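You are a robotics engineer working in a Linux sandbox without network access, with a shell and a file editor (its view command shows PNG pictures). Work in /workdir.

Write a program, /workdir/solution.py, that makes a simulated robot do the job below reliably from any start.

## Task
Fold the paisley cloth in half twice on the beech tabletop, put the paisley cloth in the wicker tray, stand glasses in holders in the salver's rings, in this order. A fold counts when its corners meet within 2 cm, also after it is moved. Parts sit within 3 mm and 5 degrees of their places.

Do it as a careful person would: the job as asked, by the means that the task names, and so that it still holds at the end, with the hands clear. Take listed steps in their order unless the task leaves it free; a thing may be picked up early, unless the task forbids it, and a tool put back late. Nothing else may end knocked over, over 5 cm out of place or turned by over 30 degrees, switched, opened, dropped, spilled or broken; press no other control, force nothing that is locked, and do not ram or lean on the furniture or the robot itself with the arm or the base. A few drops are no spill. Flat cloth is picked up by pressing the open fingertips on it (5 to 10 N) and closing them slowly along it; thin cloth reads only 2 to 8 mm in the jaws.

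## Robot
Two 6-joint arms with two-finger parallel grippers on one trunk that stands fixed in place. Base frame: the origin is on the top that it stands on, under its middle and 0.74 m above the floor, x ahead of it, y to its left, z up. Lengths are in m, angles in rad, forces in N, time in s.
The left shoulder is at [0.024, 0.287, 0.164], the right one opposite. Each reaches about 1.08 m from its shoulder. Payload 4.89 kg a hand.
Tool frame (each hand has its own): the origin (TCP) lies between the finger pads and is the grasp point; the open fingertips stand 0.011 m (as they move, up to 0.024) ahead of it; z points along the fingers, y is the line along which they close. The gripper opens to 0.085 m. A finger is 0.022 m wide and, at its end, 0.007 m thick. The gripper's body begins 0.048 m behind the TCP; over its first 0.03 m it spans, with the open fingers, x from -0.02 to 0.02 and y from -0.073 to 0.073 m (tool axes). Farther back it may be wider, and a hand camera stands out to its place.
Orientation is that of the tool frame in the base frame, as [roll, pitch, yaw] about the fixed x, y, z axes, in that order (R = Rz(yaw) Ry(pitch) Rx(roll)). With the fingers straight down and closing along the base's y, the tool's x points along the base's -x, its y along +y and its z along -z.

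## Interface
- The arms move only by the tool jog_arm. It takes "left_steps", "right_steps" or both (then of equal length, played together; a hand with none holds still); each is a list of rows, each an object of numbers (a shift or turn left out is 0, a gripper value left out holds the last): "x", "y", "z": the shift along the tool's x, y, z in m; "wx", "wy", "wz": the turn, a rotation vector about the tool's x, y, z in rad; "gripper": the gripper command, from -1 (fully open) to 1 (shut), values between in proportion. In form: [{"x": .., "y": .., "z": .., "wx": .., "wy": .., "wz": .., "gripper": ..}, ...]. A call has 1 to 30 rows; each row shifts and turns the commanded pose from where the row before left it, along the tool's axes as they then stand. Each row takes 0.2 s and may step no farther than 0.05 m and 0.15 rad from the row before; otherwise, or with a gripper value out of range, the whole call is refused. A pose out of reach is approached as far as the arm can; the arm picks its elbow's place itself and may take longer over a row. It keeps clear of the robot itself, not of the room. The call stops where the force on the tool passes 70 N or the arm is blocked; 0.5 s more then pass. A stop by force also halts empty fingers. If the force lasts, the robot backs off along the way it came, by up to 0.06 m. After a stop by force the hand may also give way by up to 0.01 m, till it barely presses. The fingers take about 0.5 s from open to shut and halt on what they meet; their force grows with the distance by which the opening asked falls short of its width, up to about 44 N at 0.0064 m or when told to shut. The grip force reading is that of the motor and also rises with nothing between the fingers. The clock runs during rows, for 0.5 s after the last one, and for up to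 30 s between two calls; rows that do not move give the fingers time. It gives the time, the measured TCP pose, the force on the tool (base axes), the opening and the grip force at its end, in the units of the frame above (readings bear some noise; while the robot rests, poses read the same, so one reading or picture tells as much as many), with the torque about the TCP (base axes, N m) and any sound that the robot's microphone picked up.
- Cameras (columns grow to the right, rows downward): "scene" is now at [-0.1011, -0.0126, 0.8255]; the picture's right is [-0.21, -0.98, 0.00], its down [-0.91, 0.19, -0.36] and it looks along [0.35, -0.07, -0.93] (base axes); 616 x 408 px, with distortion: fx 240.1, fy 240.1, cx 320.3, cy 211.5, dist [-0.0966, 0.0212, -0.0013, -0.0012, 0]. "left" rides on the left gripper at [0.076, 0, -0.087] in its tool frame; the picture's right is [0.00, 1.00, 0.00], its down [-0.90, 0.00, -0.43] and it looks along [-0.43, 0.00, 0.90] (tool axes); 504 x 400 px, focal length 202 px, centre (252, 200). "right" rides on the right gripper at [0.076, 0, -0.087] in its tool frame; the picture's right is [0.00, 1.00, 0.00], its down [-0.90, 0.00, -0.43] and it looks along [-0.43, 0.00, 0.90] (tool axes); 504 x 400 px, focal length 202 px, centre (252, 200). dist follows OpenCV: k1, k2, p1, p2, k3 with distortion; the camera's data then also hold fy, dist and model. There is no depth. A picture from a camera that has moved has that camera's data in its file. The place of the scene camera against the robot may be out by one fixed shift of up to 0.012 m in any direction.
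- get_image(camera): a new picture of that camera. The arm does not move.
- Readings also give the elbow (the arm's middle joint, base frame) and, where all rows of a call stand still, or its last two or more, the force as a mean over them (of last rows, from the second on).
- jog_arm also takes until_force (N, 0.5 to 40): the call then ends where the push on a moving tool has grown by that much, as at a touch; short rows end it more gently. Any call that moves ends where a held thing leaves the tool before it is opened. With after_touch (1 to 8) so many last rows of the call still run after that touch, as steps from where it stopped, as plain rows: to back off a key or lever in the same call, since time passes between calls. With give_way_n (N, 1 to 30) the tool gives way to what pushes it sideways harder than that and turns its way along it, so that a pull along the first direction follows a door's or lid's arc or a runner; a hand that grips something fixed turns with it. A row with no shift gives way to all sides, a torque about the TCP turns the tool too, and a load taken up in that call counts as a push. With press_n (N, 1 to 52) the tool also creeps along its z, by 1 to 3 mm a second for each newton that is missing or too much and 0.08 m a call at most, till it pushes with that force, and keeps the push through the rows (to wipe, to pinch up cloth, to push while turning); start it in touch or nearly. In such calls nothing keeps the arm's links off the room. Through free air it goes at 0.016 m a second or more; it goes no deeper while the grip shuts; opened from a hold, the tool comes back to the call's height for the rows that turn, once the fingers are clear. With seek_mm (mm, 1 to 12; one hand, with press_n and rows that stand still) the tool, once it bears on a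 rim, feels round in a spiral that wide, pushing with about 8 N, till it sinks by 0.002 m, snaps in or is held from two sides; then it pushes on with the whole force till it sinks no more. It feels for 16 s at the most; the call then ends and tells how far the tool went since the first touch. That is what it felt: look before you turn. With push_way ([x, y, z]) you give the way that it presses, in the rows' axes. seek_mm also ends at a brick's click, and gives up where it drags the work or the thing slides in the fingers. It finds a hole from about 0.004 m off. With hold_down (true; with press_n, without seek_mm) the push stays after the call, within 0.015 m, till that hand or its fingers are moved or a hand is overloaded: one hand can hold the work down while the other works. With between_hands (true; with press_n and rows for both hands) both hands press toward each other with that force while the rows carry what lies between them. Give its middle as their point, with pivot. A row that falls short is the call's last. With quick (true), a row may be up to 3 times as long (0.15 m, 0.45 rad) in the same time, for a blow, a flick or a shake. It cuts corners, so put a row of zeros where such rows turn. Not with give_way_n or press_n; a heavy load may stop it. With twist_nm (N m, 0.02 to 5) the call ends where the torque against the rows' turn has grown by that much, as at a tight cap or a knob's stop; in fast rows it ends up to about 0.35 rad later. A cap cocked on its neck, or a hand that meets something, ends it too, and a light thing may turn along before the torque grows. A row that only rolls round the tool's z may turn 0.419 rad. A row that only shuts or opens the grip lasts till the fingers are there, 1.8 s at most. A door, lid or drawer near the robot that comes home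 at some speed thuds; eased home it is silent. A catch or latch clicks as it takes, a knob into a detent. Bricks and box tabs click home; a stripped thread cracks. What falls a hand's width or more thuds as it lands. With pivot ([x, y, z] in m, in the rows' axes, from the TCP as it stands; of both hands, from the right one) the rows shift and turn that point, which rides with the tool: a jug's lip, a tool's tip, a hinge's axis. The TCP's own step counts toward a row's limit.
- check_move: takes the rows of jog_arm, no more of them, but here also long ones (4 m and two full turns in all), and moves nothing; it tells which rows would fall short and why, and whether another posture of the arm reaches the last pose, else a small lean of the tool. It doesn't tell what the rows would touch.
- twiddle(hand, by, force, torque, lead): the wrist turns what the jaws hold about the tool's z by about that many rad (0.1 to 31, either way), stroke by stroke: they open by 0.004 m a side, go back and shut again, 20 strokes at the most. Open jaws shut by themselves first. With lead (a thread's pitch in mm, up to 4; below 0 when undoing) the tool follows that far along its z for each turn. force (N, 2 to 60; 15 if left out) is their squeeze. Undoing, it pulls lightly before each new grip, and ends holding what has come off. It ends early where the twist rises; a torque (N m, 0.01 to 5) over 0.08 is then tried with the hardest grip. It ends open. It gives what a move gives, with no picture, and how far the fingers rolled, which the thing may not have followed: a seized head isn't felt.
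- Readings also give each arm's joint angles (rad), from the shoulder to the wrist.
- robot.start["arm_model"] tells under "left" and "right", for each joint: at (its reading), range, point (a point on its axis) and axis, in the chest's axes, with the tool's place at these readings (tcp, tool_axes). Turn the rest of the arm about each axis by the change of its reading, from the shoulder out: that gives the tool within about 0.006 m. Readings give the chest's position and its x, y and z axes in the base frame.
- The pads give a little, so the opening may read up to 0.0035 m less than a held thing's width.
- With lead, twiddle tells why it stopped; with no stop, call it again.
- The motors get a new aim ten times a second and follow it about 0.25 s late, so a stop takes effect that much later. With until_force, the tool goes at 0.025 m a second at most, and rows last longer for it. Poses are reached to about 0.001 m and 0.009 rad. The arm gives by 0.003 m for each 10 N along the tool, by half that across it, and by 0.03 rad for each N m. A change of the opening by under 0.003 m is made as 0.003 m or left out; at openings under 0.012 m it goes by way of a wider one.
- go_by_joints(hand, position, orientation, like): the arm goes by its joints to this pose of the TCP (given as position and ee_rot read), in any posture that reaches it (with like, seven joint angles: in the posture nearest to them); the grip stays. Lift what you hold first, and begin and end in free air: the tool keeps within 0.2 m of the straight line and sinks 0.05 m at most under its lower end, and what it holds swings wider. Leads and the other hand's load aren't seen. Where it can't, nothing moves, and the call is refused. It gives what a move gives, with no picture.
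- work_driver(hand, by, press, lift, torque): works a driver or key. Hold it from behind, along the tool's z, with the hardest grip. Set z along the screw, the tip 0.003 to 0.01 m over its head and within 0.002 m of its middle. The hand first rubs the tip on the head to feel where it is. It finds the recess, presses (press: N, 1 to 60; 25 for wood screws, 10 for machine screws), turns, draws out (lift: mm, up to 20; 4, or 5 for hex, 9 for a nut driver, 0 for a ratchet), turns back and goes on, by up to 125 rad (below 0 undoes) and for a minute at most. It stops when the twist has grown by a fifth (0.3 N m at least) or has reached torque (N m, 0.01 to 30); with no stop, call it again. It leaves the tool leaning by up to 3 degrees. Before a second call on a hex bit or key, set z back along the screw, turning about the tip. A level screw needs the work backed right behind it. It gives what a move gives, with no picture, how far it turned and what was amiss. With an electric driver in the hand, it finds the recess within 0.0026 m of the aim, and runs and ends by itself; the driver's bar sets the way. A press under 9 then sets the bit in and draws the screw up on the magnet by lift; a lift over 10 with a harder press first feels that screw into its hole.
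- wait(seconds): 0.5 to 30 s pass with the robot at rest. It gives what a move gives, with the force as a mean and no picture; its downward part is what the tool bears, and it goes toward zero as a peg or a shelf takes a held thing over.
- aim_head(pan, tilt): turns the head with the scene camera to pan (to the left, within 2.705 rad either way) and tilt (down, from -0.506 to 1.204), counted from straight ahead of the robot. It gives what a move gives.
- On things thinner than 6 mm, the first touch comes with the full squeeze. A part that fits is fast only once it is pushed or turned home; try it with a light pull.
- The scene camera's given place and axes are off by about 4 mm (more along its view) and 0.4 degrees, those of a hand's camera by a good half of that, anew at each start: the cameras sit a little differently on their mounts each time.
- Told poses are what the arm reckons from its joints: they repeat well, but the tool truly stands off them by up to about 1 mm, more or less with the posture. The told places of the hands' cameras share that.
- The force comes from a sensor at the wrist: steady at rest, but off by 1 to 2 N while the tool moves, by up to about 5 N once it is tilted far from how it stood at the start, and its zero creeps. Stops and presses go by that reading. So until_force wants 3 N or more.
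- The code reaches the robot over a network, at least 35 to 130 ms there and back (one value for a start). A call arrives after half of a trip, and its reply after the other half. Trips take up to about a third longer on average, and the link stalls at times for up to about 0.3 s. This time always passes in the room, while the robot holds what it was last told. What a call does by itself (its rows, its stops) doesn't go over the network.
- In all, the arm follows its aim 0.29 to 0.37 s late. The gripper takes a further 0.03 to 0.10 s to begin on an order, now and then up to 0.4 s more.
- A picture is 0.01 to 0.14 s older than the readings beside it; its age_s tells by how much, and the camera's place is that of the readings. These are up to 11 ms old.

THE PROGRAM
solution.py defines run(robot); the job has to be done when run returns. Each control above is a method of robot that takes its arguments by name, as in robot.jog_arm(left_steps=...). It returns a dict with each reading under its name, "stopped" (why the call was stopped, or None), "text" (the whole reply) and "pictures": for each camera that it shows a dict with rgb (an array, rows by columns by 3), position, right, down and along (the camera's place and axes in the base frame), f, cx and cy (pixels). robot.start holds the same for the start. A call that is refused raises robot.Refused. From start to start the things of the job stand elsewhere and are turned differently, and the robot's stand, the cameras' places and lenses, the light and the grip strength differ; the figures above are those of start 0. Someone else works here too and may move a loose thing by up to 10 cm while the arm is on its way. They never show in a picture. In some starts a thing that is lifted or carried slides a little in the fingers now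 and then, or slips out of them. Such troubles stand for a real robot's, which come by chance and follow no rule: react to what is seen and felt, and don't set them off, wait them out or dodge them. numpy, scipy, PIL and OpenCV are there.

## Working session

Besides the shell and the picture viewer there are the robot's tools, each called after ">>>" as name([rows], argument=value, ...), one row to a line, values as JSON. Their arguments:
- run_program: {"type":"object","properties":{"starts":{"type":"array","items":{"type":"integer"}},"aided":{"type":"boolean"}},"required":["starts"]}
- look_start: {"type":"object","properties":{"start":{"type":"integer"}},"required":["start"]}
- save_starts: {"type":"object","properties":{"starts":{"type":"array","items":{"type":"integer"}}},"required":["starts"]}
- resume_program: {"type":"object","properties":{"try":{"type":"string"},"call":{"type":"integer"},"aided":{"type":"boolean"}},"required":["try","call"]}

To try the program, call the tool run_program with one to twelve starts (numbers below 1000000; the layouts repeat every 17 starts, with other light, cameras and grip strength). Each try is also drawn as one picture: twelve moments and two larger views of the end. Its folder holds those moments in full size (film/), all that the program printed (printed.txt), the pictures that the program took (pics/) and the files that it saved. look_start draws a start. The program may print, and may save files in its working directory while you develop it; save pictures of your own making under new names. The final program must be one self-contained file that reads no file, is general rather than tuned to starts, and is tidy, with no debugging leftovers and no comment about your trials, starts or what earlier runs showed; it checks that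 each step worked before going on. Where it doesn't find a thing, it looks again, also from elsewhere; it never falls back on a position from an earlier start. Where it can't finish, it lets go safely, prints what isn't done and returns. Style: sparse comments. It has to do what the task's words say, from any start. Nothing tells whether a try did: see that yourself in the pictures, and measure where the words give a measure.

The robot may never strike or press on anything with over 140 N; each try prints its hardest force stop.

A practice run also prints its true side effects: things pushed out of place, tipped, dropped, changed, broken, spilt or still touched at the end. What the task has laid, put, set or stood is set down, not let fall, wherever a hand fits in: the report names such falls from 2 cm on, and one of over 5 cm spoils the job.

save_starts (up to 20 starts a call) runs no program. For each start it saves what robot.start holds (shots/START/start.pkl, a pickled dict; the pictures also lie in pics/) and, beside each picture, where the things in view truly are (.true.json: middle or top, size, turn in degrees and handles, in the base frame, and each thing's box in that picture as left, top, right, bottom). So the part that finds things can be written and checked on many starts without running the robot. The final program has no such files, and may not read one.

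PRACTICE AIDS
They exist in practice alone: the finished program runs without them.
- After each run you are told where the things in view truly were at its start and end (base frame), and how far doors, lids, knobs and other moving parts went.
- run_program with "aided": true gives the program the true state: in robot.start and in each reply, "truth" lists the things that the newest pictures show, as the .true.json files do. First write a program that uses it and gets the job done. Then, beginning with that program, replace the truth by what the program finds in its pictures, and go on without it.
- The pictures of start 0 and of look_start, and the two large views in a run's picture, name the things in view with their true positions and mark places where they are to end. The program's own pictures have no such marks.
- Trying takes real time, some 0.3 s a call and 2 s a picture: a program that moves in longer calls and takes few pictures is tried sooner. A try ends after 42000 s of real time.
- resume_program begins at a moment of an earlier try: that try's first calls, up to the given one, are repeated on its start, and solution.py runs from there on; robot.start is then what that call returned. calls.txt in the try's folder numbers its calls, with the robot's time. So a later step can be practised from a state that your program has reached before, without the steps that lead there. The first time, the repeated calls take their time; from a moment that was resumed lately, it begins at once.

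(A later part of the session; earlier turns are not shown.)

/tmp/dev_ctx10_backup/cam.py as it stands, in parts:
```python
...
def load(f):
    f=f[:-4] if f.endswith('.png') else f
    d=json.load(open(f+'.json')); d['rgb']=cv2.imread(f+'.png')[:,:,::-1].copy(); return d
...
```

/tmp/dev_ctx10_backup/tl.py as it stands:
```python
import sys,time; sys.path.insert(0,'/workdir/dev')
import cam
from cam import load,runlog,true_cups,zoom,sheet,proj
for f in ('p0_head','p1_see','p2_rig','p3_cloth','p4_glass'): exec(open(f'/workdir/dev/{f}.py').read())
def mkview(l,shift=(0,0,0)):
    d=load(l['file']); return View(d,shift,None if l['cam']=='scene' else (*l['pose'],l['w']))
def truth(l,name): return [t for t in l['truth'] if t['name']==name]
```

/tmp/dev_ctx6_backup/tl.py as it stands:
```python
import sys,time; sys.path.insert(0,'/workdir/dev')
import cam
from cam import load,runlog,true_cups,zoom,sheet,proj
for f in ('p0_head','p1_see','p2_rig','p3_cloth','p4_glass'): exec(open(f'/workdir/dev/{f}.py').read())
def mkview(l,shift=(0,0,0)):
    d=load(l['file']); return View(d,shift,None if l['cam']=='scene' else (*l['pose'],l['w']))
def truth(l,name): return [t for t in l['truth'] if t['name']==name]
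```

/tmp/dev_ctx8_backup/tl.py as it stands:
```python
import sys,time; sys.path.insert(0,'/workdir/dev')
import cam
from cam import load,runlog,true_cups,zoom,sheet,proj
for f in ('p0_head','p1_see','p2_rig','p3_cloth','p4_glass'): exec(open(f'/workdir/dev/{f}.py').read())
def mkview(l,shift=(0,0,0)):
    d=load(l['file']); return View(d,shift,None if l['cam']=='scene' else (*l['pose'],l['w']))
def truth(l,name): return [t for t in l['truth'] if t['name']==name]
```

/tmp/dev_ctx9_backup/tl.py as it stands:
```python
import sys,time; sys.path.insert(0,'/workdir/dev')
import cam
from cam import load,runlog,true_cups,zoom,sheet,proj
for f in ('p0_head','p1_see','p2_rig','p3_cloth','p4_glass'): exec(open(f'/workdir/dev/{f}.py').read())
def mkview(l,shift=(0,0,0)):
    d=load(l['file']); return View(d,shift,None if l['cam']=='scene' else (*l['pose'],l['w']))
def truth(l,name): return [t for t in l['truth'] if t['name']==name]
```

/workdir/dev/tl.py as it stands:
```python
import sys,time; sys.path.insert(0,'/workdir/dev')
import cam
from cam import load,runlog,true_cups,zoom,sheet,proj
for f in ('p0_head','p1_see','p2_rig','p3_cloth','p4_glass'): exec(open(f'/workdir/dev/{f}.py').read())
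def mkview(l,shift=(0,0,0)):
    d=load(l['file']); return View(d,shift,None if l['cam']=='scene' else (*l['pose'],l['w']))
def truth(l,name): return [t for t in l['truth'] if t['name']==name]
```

```bash
cd /workdir/dev; cat p3_cloth.py
```

```text
# ---------------------------------------------------------------- the cloth

@dataclass
class Table:
    """The table's edge on the right hand's side: u runs along it away from the robot, v into the table."""
    u: np.ndarray
    v: np.ndarray
    edge: float

    def point(self, along, overhang):
        return along * self.u + (self.edge - overhang) * self.v


@dataclass
class Strip:
    """The cloth after one fold, by hand: its top corners, those below them and the border's widths."""
    tops: dict
    bottoms: dict
    rims: dict


@dataclass
class Bite:
    """How an end is clamped: its overhang, and the jaws' distance from its far corner and their slant."""
    overhang: float
    inset: float
    slant: float


STRIP_END, PACKET_END = Bite(0.022, 0.047, 0), Bite(0.026, 0.094, np.radians(15))


def level_axes(pose, ahead, turns=4):
    """Of the axes of a level thing, the one nearest to ahead, and the one to its left."""
    u = extreme(toward(pose[3] + np.arange(turns) * 2 * np.pi / turns), ahead)
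    return u, np.cross(Z, u)


def find_table(rig, cloth):
    u, v = level_axes(cloth, cloth[:3], 2)
    for reach in (0.0, 0.06, -0.06):
        start = cloth[:3] - CLOTH[1] / 2 * v + reach * u
        views = [rig.look_down('right', start + inside * v, 0.24, heading(v)) for inside in (0.04, -0.03)]
        point, outward, contrast = table_edge(views, start, -v)
        if contrast > 0.2:
            return Table(np.cross(Z, outward), -outward, -point @ outward)
    raise Trouble("the table's edge was not found")


def top_corner(field, u, outward, rim):
    """The corner of the top layer."""
    return extreme(field, u + outward) + rim @ [u, outward]


def outer_corner(border, u, outward):
    """The corner of the smallest box round all layers."""
    near = border[apart(border, extreme(border, u + outward)) < 0.075]
    return (near @ u).max() * u + (near @ outward).max() * outward


def skew(border, u, outward):
    """How much the outward side of the cloth gains along u."""
    stations = (border @ u).max() - np.arange(0.02, 0.14, 0.01)
    slices = [border[abs(border @ u - station) < 0.006] for station in stations]
    side = np.array([extreme(points, outward) for points in slices if len(points)])
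    return np.arctan(np.polyfit(side @ u, side @ outward, 1)[0]) if len(side) > 5 else 0.0


def see_cloth(rig, hand, spot, yaw):
    """The cloth's border and top field round a spot, from another side if the first view does not show them."""
    for swerve, height in ((0, 0.23), (0.6, 0.27), (-0.6, 0.19)):
        with suppress(Trouble):
            return cloth_print(rig.look_down(hand, spot, height, yaw + swerve, 0.03), spot, 0.17)
    raise Trouble('the cloth is not where it was')


def bear(rig, hands, force, rows):
    """Creeps down until every hand is felt to press."""
    for _ in range(5):
        rig.follow({hand: [rig.pose(hand)] * rows for hand in hands}, press_n=force)
        if min(rig.state[f'{hand}_force'][2] for hand in hands) > 0.65 * force:
            return


def press(rig, grips):
    """Sets open fingertips on the cloth; gives the height at which each hand's came to rest."""
    poses = {hand: Pose(spot + 0.014 * Z - fingertip(opening) * axes[:, 2], axes, opening)
             for hand, (spot, axes, opening) in grips.items()}
    rig.travel({hand: pose.moved(0.05 * Z, pose.opening) for hand, pose in poses.items()})
    rig.follow({hand: [pose] for hand, pose in poses.items()})
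    bear(rig, poses, PRESS, 8)
    return {hand: rig.pose(hand).tcp[2] - fingertip(pose.opening) for hand, pose in poses.items()}


def lift(rig, hands, by=0.07):
    rig.follow({hand: [rig.pose(hand).moved(by * Z)] for hand in hands})


def holds_cloth(rig, hand):
    return rig.shut[hand] and CLOTH_HELD < rig.opening(hand) < 0.014


def pinch(rig, hands):
    """Closes pressed fingers slowly; those that catch nothing open and rise."""
    rig.grip(hands, [*np.linspace(PINCH_OPEN - 0.005, 0, 9), 0], press_n=PRESS)
    missed = [hand for hand in hands if not holds_cloth(rig, hand)]
    if missed:
        rig.follow({hand: [rig.pose(hand).moved(0.005 * Z, 0.02), rig.pose(hand).moved(0.05 * Z)] for hand in missed})
    return missed


def drag(rig, grips, pivot, goal, angle):
    """Slides and turns the cloth under pressed fingertips, so that pivot comes to goal."""
    press(rig, grips)
    ways = {}
    for hand, (spot, axes, _) in grips.items():
        start = rig.pose(hand).tcp + pivot - spot
        ways[hand] = [Pose(start + slid * (goal - pivot) + spin @ (spot - pivot), spin @ axes)
                      for slid, spin in ((0.3, turn(Z, angle / 2)), (0.7, turn(Z, angle)), (1, turn(Z, angle)))]
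    rig.follow(ways, step=0.015, press_n=DRAG_PRESS)
    lift(rig, grips)


def arc(start, end, axes, spin, parts):
    """Poses that carry a gripped edge over a fold while the hand turns by a rotation vector."""
    crown = 0.41 * apart(start, end) * Z
    return [by_tip(start + (end - start) * s + crown * np.sin(np.pi * s), Rotation.from_rotvec(spin * s).as_matrix() @ axes)
            for s in parts]


def elbow_room(rig, hand, spot):
    """The lean, as a rotation vector, that keeps the wrist from coming too near the arm's base."""
    out = flat(spot) - rig.base[hand]
    return np.cross(Z, unit(out)) * max(LEAST_RADIUS - np.linalg.norm(out), 0) / WRIST_LENGTH


def near_corners(cloth):
    u, v = level_axes(cloth, cloth[:3], 2)
    return {hand: cloth[:3] - CLOTH[0] / 2 * u + side * CLOTH[1] / 2 * v for hand, side in SIDE.items()}


def pinch_near_corners(rig, cloth):
    """Pinches up both near corners; gives the cloth's axes and the widths of its border at each."""
    u, v = level_axes(cloth, cloth[:3], 2)
    corners, free, rims = near_corners(cloth), list(SIDE), {}
    for _ in range(8):
        axes = {hand: turn(v, -0.04) @ down(heading(SIDE[hand] * v)) for hand in free}
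        rig.travel({hand: Pose(corners[hand] - SIDE[hand] * 0.04 * v + 0.15 * Z, axes[hand], PINCH_OPEN) for hand in free})
        grips, strayed = {}, 0
        for hand in free:
            outward = SIDE[hand] * v
            try:
                border, field = cloth_print(rig.look(hand), corners[hand], 0.16)
            except Trouble:
                border, field = see_cloth(rig, hand, corners[hand] + 0.03 * u, heading(outward))
            corner = extreme(border, outward - u)
            strayed, corners[hand] = max(strayed, apart(corner, corners[hand])), corner
            edge = extreme(border[abs((corner - border) @ outward - PINCH_SIDE) < 0.011], -u)
            grips[hand] = (corner + ((edge - corner) @ u + PINCH_DEPTH) * u - PINCH_SIDE * outward, axes[hand], PINCH_OPEN)
            rims[hand] = np.clip((corner - extreme(field, outward - u)) @ np.c_[-u, outward], BORDER - 0.01, BORDER + 0.01)
        if strayed > 0.025:
            if abs(apart(*corners.values()) - CLOTH[1]) > 0.035 and len(free) == 2:
                rig.park('right')
                corners = near_corners(locate(rig, 'left', THE_CLOTH, cloth))
            v = unit(corners['left'] - corners['right'])
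            u = np.cross(v, Z)
        elif max(press(rig, grips).values()) > 0.004 and len(free) == 2:
            lift(rig, free)
            drag(rig, {hand: (spot + 0.2 * u - SIDE[hand] * 0.03 * v, down(heading(SIDE[hand] * v)), 0.07)
                       for hand, (spot, _, _) in grips.items()}, cloth[:3], cloth[:3] + 0.028 * u, 0)
            corners = {hand: corner + 0.028 * u for hand, corner in corners.items()}
        else:
            free = pinch(rig, free)
        if not free:
            return u, v, rims
    raise Trouble('the corners of the cloth could not be pinched up')


def mirrored(points, near, far):
    """Where points come to lie in the fold that best takes the near corners to the far ones."""
    sweep = far['left'] + far['right'] - near['left'] - near['right']
    line = far['left'] + near['left'] - far['right'] - near['right']
    ahead = unit(CLOTH[0] * sweep + CLOTH[1] * np.cross(line, Z))
    crease = np.mean([*near.values(), *far.values()], 0)
    return {hand: point + 2 * (crease - point) @ ahead * ahead for hand, point in points.items()}


def unroll(rig, ahead):
    """The rear finger pins the cloth while the other opens, so that the pinched pleat falls flat."""
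    poses = {hand: rig.pose(hand) for hand in SIDE}
    rig.follow({hand: [by_finger(pose.tip, pose.axes, opening, ahead) for opening in np.linspace(0.006, 0.048, 8)]
                for hand, pose in poses.items()}, press_n=PIN_PRESS)
    lift(rig, SIDE)


def shifted(points, before, after):
    """Points that have gone along with a pair of corners."""
    spin = turn(Z, heading(after['left'] - after['right']) - heading(before['left'] - before['right']))
    return {hand: sum(after.values()) / 2 + spin @ (point - sum(before.values()) / 2) for hand, point in points.items()}


def first_fold(rig, cloth):
    """Lays the near edge on the far edge, and lifts it again if the lower layer has shifted in the landing."""
    u, v, rims = pinch_near_corners(rig, cloth)
    held = {hand: rig.pose(hand) for hand in SIDE}
    tips = {hand: flat(pose.tip) for hand, pose in held.items()}
    near = {hand: tips[hand] - PLEAT * u + side * PINCH_SIDE * v for hand, side in SIDE.items()}
    far = {hand: corner + CLOTH[0] * u for hand, corner in near.items()}

    def carry(parts):
        ends = {hand: end + FOLD_SHIFT * v + 0.012 * Z for hand, end in mirrored(tips, near, far).items()}
        rig.follow({hand: arc(tips[hand] + 0.002 * Z, end, held[hand].axes, PINCH_TILT * v + elbow_room(rig, hand, end), parts / 16)
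                    for hand, end in ends.items()})

    def far_corners():
        return {hand: border_corner(rig.look(hand), far[hand], u + side * v) for hand, side in SIDE.items()}
    carry(np.r_[1:11, 10])
    far = far_corners()
    for landings_left in (2, 1, 0):
        carry(np.r_[11:17, 16])
        lift(rig, SIDE, -0.005)
        bear(rig, SIDE, PIN_PRESS, 4)
        aimed, far = far, far_corners()
        if not landings_left or max(apart(aimed[hand], far[hand]) for hand in SIDE) < FOLD_GOOD:
            break
        lift(rig, SIDE, 0.025)
        carry(np.r_[13, 12, 11, 10, 10])
        far = far_corners()
        tips, near = shifted(tips, aimed, far), shifted(near, aimed, far)
    unroll(rig, u)
    fields = {hand: see_cloth(rig, hand, far[hand] - 0.03 * (u + side * v), heading(side * v))[1] for hand, side in SIDE.items()}
    tops = {hand: top_corner(fields[hand], u, side * v, rims[hand]) for hand, side in SIDE.items()}
    if max(apart(tops[hand], far[hand]) for hand in SIDE) > FOLD_BAD:
        raise Trouble('the corners of the first fold do not meet')
    return Strip(tops, far, rims)


def clamp_axes(along, tilt, slant=0.0):
    """Jaws astride an edge that runs along; a slant swings the wrist toward the robot without twisting the cloth."""
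    return turn(along, tilt) @ down(heading(-along), slant)


def under_edge(table, along, bite, opening):
    """The hand from beyond the table, its jaws astride the top and the lower fingertip near the table's side."""
    tip = table.point(along, 0.005 + 0.012 * bite.slant) + (0.002 - 0.48 * opening) * Z
    return by_finger(tip, clamp_axes(table.u, CLAMP_TILT, bite.slant), opening, Z)


def clamp_way(rig, table, along, bite):
    pose = under_edge(table, along, bite, 0.07)
    return rig.route('right', pose.moved(0.08 * Z - 0.1 * table.v, 0.07)) + [pose.moved(-0.08 * table.v), pose]


def clamp_place(rig, table, farthest, bite):
    """Where the cloth's far corner should overhang for the right hand to get at it."""
    for along in farthest - np.arange(0, 0.2, 0.015):
        if rig.reaches({'right': clamp_way(rig, table, along - bite.inset + 0.02, bite)}):
            return table.point(along, bite.overhang)
    raise Trouble("the right hand cannot work at the table's edge")


def clamp(rig, table, along, bite):
    """Takes all layers by their faces where they stand over the table's edge; the arm leads the faster fingers."""
    rig.move('right', *clamp_way(rig, table, along, bite))
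    stages = [under_edge(table, along, bite, opening) for opening in (0.052, 0.035, 0.018)]
    shut = by_tip(table.point(along, 0.012 * bite.slant) + 0.003 * Z, stages[0].axes, 0)
    rig.move('right', *(pose for stage in (*stages, shut) for pose in (stage.moved(0), stage.moved(0), stage)), shut, shut)
    if holds_cloth(rig, 'right'):
        return shut.moved(0)
    rig.move('right', shut.moved(0, 0.05), shut.moved(0), shut.moved(-0.08 * table.v))
    return None


def clamp_overhang(rig, table, corner, bite):
    """Sees that the right far corner overhangs as it should and clamps near it; gives the hand's pose and the top field."""
    u, v = table.u, table.v
    for slack in (0.004, 0.005, 0.007, 0.007, 0.01, 0.01):
        border, field = see_cloth(rig, 'right', corner - 0.04 * u, heading(-u))
        corner, askew = outer_corner(border, u, -v), skew(border, u, -v)
        goal = clamp_place(rig, table, corner @ u, bite)
        if apart(corner, goal) > slack or abs(askew) > 0.16:
            grip = (corner - 0.075 * u + 0.08 * v, down(heading(-v)), 0.06)
            drag(rig, {'right': grip}, corner, goal, askew - np.clip(askew, -0.06, 0.06))
            corner = goal
        elif pose := clamp(rig, table, corner @ u - bite.inset, bite):
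            return pose, field
    raise Trouble("the cloth could not be clamped at the table's edge")


def second_fold(rig, table, strip):
    """Slides the strip's right end over the edge, clamps it and lays it on the left end; gives the packet's open corner."""
    u, v = table.u, table.v
    length = unit(strip.tops['left'] - strip.tops['right'])
    across, angle = np.cross(length, Z), wrap(heading(v) - heading(length))
    gaps = {hand: turn(Z, angle) @ (strip.tops[hand] - strip.bottoms[hand]) for hand in SIDE}
    corner = outer_corner(np.array([strip.tops['right'], strip.bottoms['right']]), across, -length)
    goal = clamp_place(rig, table, corner @ u - 0.05, STRIP_END)
    drag(rig, {hand: (strip.tops[hand] - 0.075 * across - side * 0.085 * length, down(heading(side * length)), 0.07)
               for hand, side in SIDE.items()}, corner, goal, angle)
    rig.park('left')
    pose, field = clamp_overhang(rig, table, goal, STRIP_END)
    corner = top_corner(field, u, -v, strip.rims['right']) - gaps['right'] / 2
    reach, target = flat(pose.tip) - corner, corner + CLOTH[1] * v

    def carry(parts):
        end = target + reach @ u * u + (FOLD_LEAD - reach @ v) * v + 0.017 * Z
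        rig.move('right', *arc(pose.tip, end, pose.axes, -(CLAMP_TILT + np.radians(28)) * u, parts / 18))
    carry(np.r_[1:13, 12])
    with suppress(Trouble):
        field = cloth_print(rig.look('right'), target - 0.025 * (u + v), 0.07)[1]
        seen = top_corner(field, u, v, strip.rims['left']) - gaps['left'] / 2
        if apart(seen, target) < 0.035:
            target = seen
    carry(np.r_[13:19])
    pose = rig.pose('right')
    rig.move('right', pose.moved(0, 0.016), pose.moved(0.035 * v + 0.005 * Z), pose.moved(0.05 * v + 0.05 * Z),
             by_tip(pose.tip + 0.02 * v + 0.1 * Z, clamp_axes(u, 0)), step=0.02)
    border, field = see_cloth(rig, 'right', target - 0.04 * u, heading(-u))
    corner = outer_corner(border, u, v)
    if apart(top_corner(field, u, v, strip.rims['right']), corner) > FOLD_BAD:
        raise Trouble('the corners of the second fold do not meet')
    return corner


def tray_way(rig, tray, along, points):
    """Poses for fingertip places (ahead, height, tilt, slant) over the tray, leaning toward the arm's base where they must."""
    a, b = level_axes(tray, along)
    way = []
    for ahead, height, *angles in points:
        tip = tray[:3] + (CLOTH[0] / 4 - PACKET_END.inset) * a + ahead * b + height * Z
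        out = unit(flat(tip) - rig.base['right'])
        for lean in np.arange(0, 0.6, 0.08):
            pose = by_tip(tip, turn(np.cross(out, Z), lean) @ clamp_axes(a, *np.radians(angles)))
            if rig.reaches({'right': way + [pose.moved(0.012 * out)]}):
                break
        way.append(pose)
    return way


def clamp_packet(rig, table, corner):
    """Turns the packet's open end over the edge and clamps it there."""
    u, v = table.u, table.v
    half = np.array(CLOTH) / 4
    middle = corner - half @ [u, v]
    goal = table.point(middle @ u - 0.02, PACKET_END.overhang - 0.012 - half[1])
    drag(rig, {'right': (middle, down(heading(-v)), 0.05)}, middle, goal, -np.pi)
    clamp_overhang(rig, table, goal + half @ [u, -v], PACKET_END)


def watch_tray(rig, table, tray):
    """Sets the left hand to look at the tray from the side; gives that view and the tray's pose."""
    for _ in range(3):
        view = rig.look_down('left', tray[:3] + 0.24 * table.v - 0.05 * table.u, 0.38, heading(-table.u), 0.06)
        seen = THE_TRAY.near([view], tray)
        if seen is not None:
            return view, seen
        tray = locate(rig, 'left', THE_TRAY, tray)
    return rig.look_down('left', tray[:3] + 0.3 * table.v, 0.38, heading(-table.u)), tray


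def corner_droops(rig):
    """Whether the border shows beside the right hand's jaws, where the lowest corner hangs if it has flopped over."""
    pose, view = rig.pose('right'), rig.look('right')
    patch = pose.tcp + grid([0.04], span(-0.025, 0.01, 0.001), span(0.01, 0.02, 0.001)) @ pose.axes.T
    return view.at(view.dyed, patch[None]).mean() > 0.06


def hang_over_tray(rig, table, tray):
    """Brings the hanging packet over the tray, anew if that is moved meanwhile; gives the tray's pose."""
    u, v, tip = table.u, table.v, rig.pose('right').tip
    view, tray = watch_tray(rig, table, tray)
    raised, hanging = (by_tip(tip + rise * Z + inward * v, clamp_axes(u, np.radians(tilt), PACKET_END.slant))
                       for rise, inward, tilt in ((0.06, 0, 58), (0.24, 0.08, 50)))
    rig.move('right', raised, hanging, step=0.03)
    for tries_left in (2, 1, 0):
        above, = tray_way(rig, tray, u, LAY_DOWN[:1])
        rig.move('right', above, above, step=0.03)
        if not tries_left or tray_stayed(view, rig.look('left'), tray):
            return tray
        rig.move('right', hanging, step=0.03)
        view, tray = watch_tray(rig, table, tray)


def lay_in_tray(rig, table, tray):
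    """Trails the packet into the tray, a second time if a corner would be tucked under; gives the tray's pose."""
    tray = hang_over_tray(rig, table, tray)
    if not holds_cloth(rig, 'right'):
        raise Trouble('the cloth slipped from the fingers')
    *descent, low = tray_way(rig, tray, table.u, LAY_DOWN)
    rig.move('right', *descent[1:], low, step=0.02)
    if corner_droops(rig):
        steadier = tray_way(rig, tray, table.u, np.add(LAY_DOWN[:-1], STEADIER))
        rig.move('right', *descent[::-1], *steadier, low, step=0.02)
    rig.move('right', rig.pose('right').moved(0, 0.022), *tray_way(rig, tray, table.u, WITHDRAW), step=0.02)
    rig.park('right')
    return tray


def check_tray(rig, table, tray):
    """The packet lies inside the tray and its corners are still together."""
    a, b = level_axes(tray, table.u)
    border, field = see_cloth(rig, 'left', tray[:3] - 0.03 * (a + b), heading(-a))
    if (abs((border - tray[:3]) @ np.c_[a, b]) > np.array(TRAY[:2]) / 2 + 0.015).any():
        raise Trouble('the cloth does not lie inside the tray')
    if apart(top_corner(field, -a, -b, np.full(2, BORDER)), extreme(border, -a - b)) > FOLD_BAD:
        raise Trouble("the cloth's corners have come apart in the tray")


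def fold_and_stow(rig, cloth, tray):
    rig.calibrate('right', cloth[:3])
    table = find_table(rig, cloth)
    clamp_packet(rig, table, second_fold(rig, table, first_fold(rig, cloth)))
    check_tray(rig, table, lay_in_tray(rig, table, tray))
```

View /tmp/m.png

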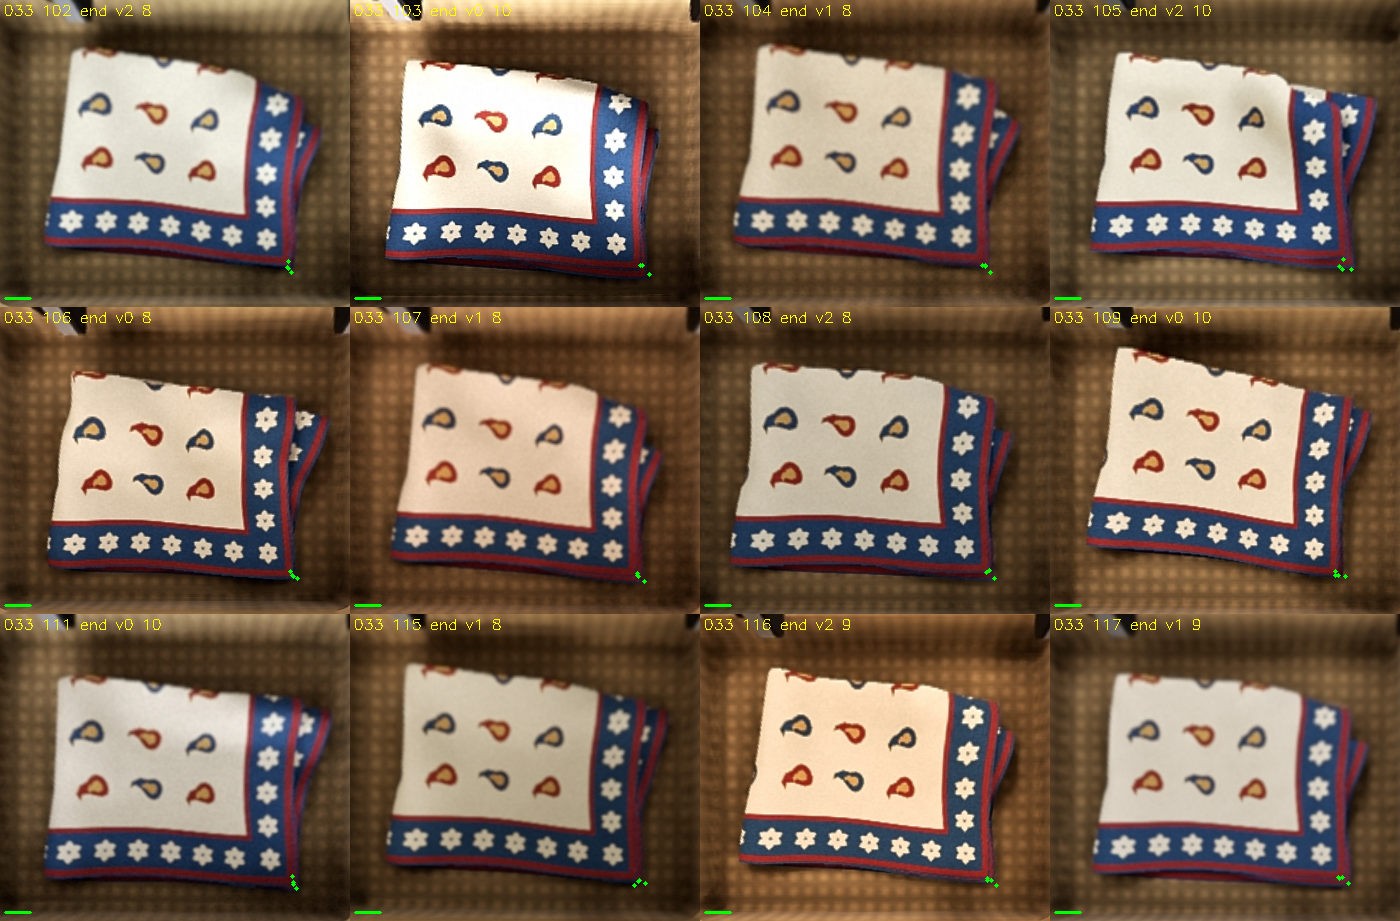

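```bash
cd /workdir/dev; TAG=j0 python3 t79.py '033*'; cp /tmp/m.png /tmp/m_j0.png; python3 t77.py '027*'; cp /tmp/m.png /tmp/m_027.png; cat t77.py
```

```text
from lg import *
from tl import *
import cv2
tiles=[]
for d in sorted(sum((glob.glob(f'runs/{r}') for r in sys.argv[1:]),[])):
    fs=sorted(glob.glob(d+'/pics/*.png'),key=lambda f:int(f.split('/')[-1].split('_')[0]))
    rights=[k for k,f in enumerate(fs) if 'right' in f]
    best=None
    for k in rights:
        if k+1<len(fs) and 'left' in fs[k+1]:
            p=load(fs[k+1])
            if p['position'][0]>0.4 and 0.2<p['position'][2]<0.3 and p['position'][1]>0.05: best=fs[k+1]
    if not best: continue
    view=View(load(best)); 
    mid=flat(view.origin)+0.06*U+0.03*V
    tray=THE_TRAY.near([view],np.r_[mid,np.pi/4])
    if tray is None: tray=np.r_[mid,np.pi/4]
    a,b=level_axes(tray,U)
    p,q=np.meshgrid(np.arange(150,-150,-.8)*.001,np.arange(125,-125,-.8)*.001)
    im=np.uint8(np.clip(view.at(view.rgb,tray[:3]+p[...,None]*b+q[...,None]*a+0.009*Z),0,255)).copy()
    cv2.line(im,(5,300),(30,300),(0,255,0),2)
    cv2.putText(im,d[5:],(3,15),0,.5,(255,255,0)); tiles.append(im)
tiles+=[0*tiles[0]]*(-len(tiles)%4)
cv2.imwrite('/tmp/m.png',np.vstack([np.hstack(tiles[k:k+4]) for k in range(0,len(tiles),4)])[...,::-1])
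```

View /tmp/m_j0.png

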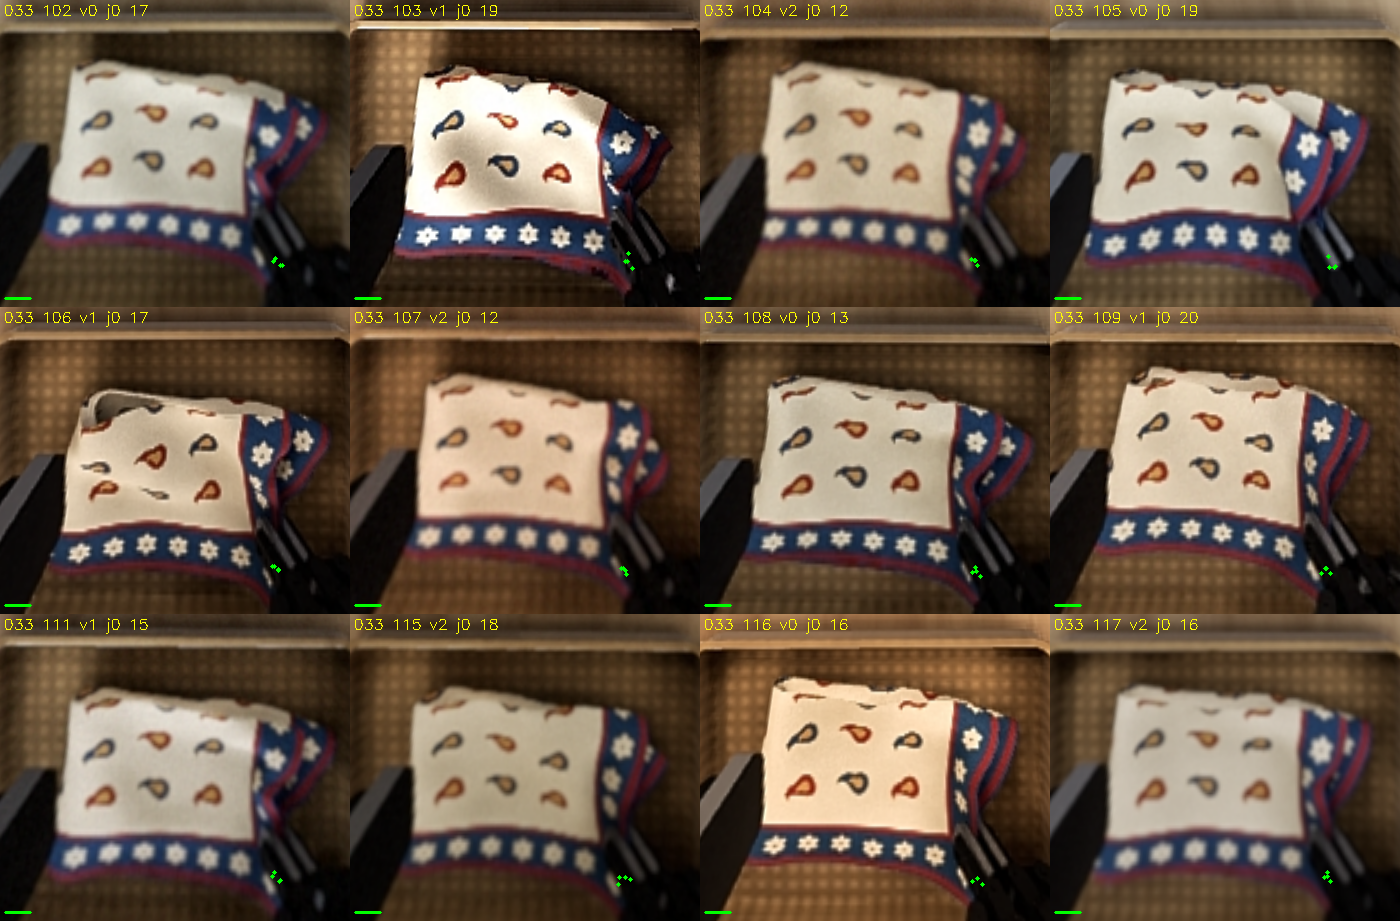

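View /tmp/m_027.png

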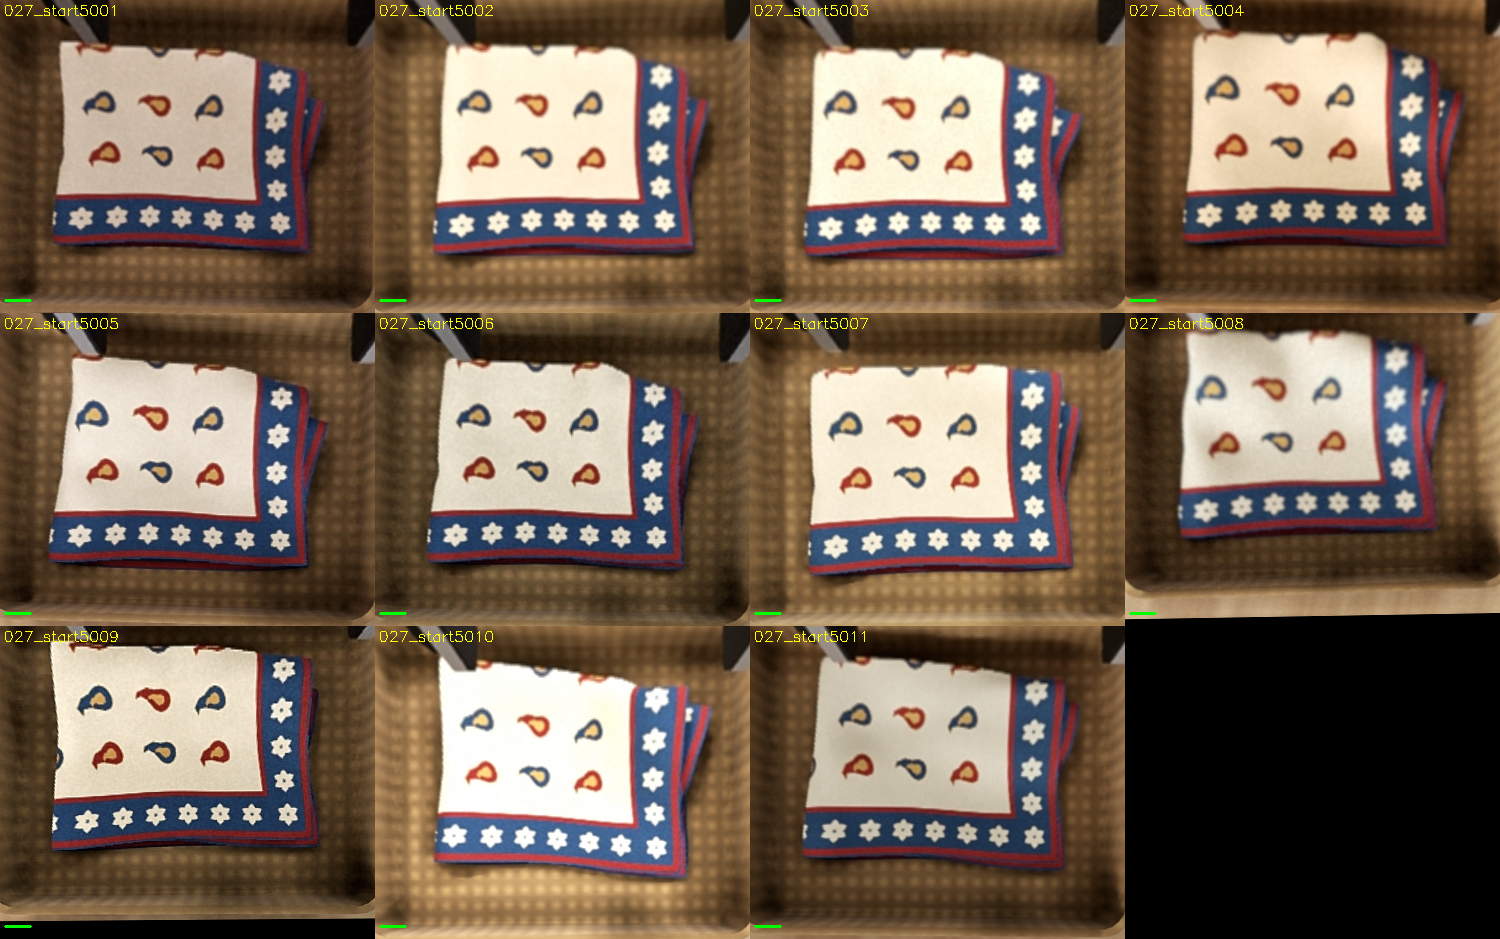

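```bash
cd /workdir; ls runs | tail -5; ls runs/033_start102; for f in runs/033_start102/*.txt; do echo == $f; tail -c 1500 $f; done; python3 - <<'E'
import pickle,json
L=pickle.load(open('/workdir/runs/033_start102/log.pkl','rb'))
G=[l for l in L if l['k']=='get_image']
print(G[-1].keys())
T=G[-1].get('truth'); T=T['things'] if isinstance(T,dict) else T
for t in T:
    if 'cloth' in t['name']: print(json.dumps(t,default=str))
E
```

```text
033_start109
033_start111
033_start115
033_start116
033_start117
calls.txt
film
film.png
log.pkl
pics
printed.txt
solution.py
== runs/033_start102/calls.txt
jog_arm
123 234.6 s jog_arm
124 236.0 s jog_arm
125 237.2 s jog_arm
126 237.3 s check_move
127 241.3 s jog_arm
128 241.4 s get_image
129 241.7 s check_move
130 245.6 s jog_arm
131 251.1 s jog_arm
132 251.3 s check_move
133 257.2 s jog_arm
134 261.0 s jog_arm
135 261.1 s get_image
136 263.9 s jog_arm
137 264.0 s check_move
138 264.2 s check_move
139 264.3 s check_move
140 264.4 s check_move
141 264.6 s check_move
142 264.7 s check_move
143 264.8 s check_move
144 268.4 s jog_arm
145 273.0 s jog_arm
146 273.1 s get_image
147 273.3 s get_image
148 273.4 s check_move
149 273.6 s check_move
150 273.7 s check_move
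151 273.9 s check_move
152 274.0 s check_move
153 277.0 s jog_arm
154 277.1 s check_move
155 277.2 s check_move
156 277.4 s check_move
157 277.7 s check_move
158 277.8 s check_move
159 278.0 s check_move
160 278.1 s check_move
161 279.3 s jog_arm
162 283.9 s jog_arm
163 284.0 s get_image
164 284.2 s get_image
165 284.4 s check_move
166 284.5 s check_move
167 284.7 s check_move
168 284.8 s check_move
169 284.9 s check_move
170 288.0 s jog_arm
171 288.1 s check_move
172 288.2 s check_move
173 288.3 s check_move
174 288.5 s check_move
175 288.6 s check_move
176 288.8 s check_move
177 288.9 s check_move
178 289.0 s check_move
179 289.2 s check_move
180 289.3 s check_move
181 290.5 s jog_arm
182 295.1 s jog_arm
183 295.2 s get_image
184 295.4 s get_image
185 298.6 s jog_arm
186 305.7 s jog_arm
187 312.4 s jog_arm
188 312.5 s check_move
189 318.7 s jog_arm
190 318.8 s get_image
== runs/033_start102/printed.txt
0 calls 190 checks 64 t 318.7
dict_keys(['n', 'k', 'stack', 'kw', 'shift', 'balance', 'stopped', 'taken', 'truth', 'text'])
{"name": "paisley cloth", "centre": [0.653, 0.26, 0.012], "corners": [[0.65, 0.378, 0.025], [0.529, 0.293, 0.006], [0.66, 0.139, 0.008], [0.756, 0.238, 0.006]], "top_z": 0.032, "own_corners": [[0.66, 0.139, 0.008], [0.66, 0.144, 0.013], [0.66, 0.143, 0.006], [0.664, 0.147, 0.008]], "lies_open": 0.26}
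```

```bash
cd /workdir/dev; TAG=v0 python3 t79.py '033*'; cp /tmp/m.png /tmp/m_v0.png; TAG=v1 python3 t79.py '033*'; cp /tmp/m.png /tmp/m_v1.png
```

```text
(no output)
```

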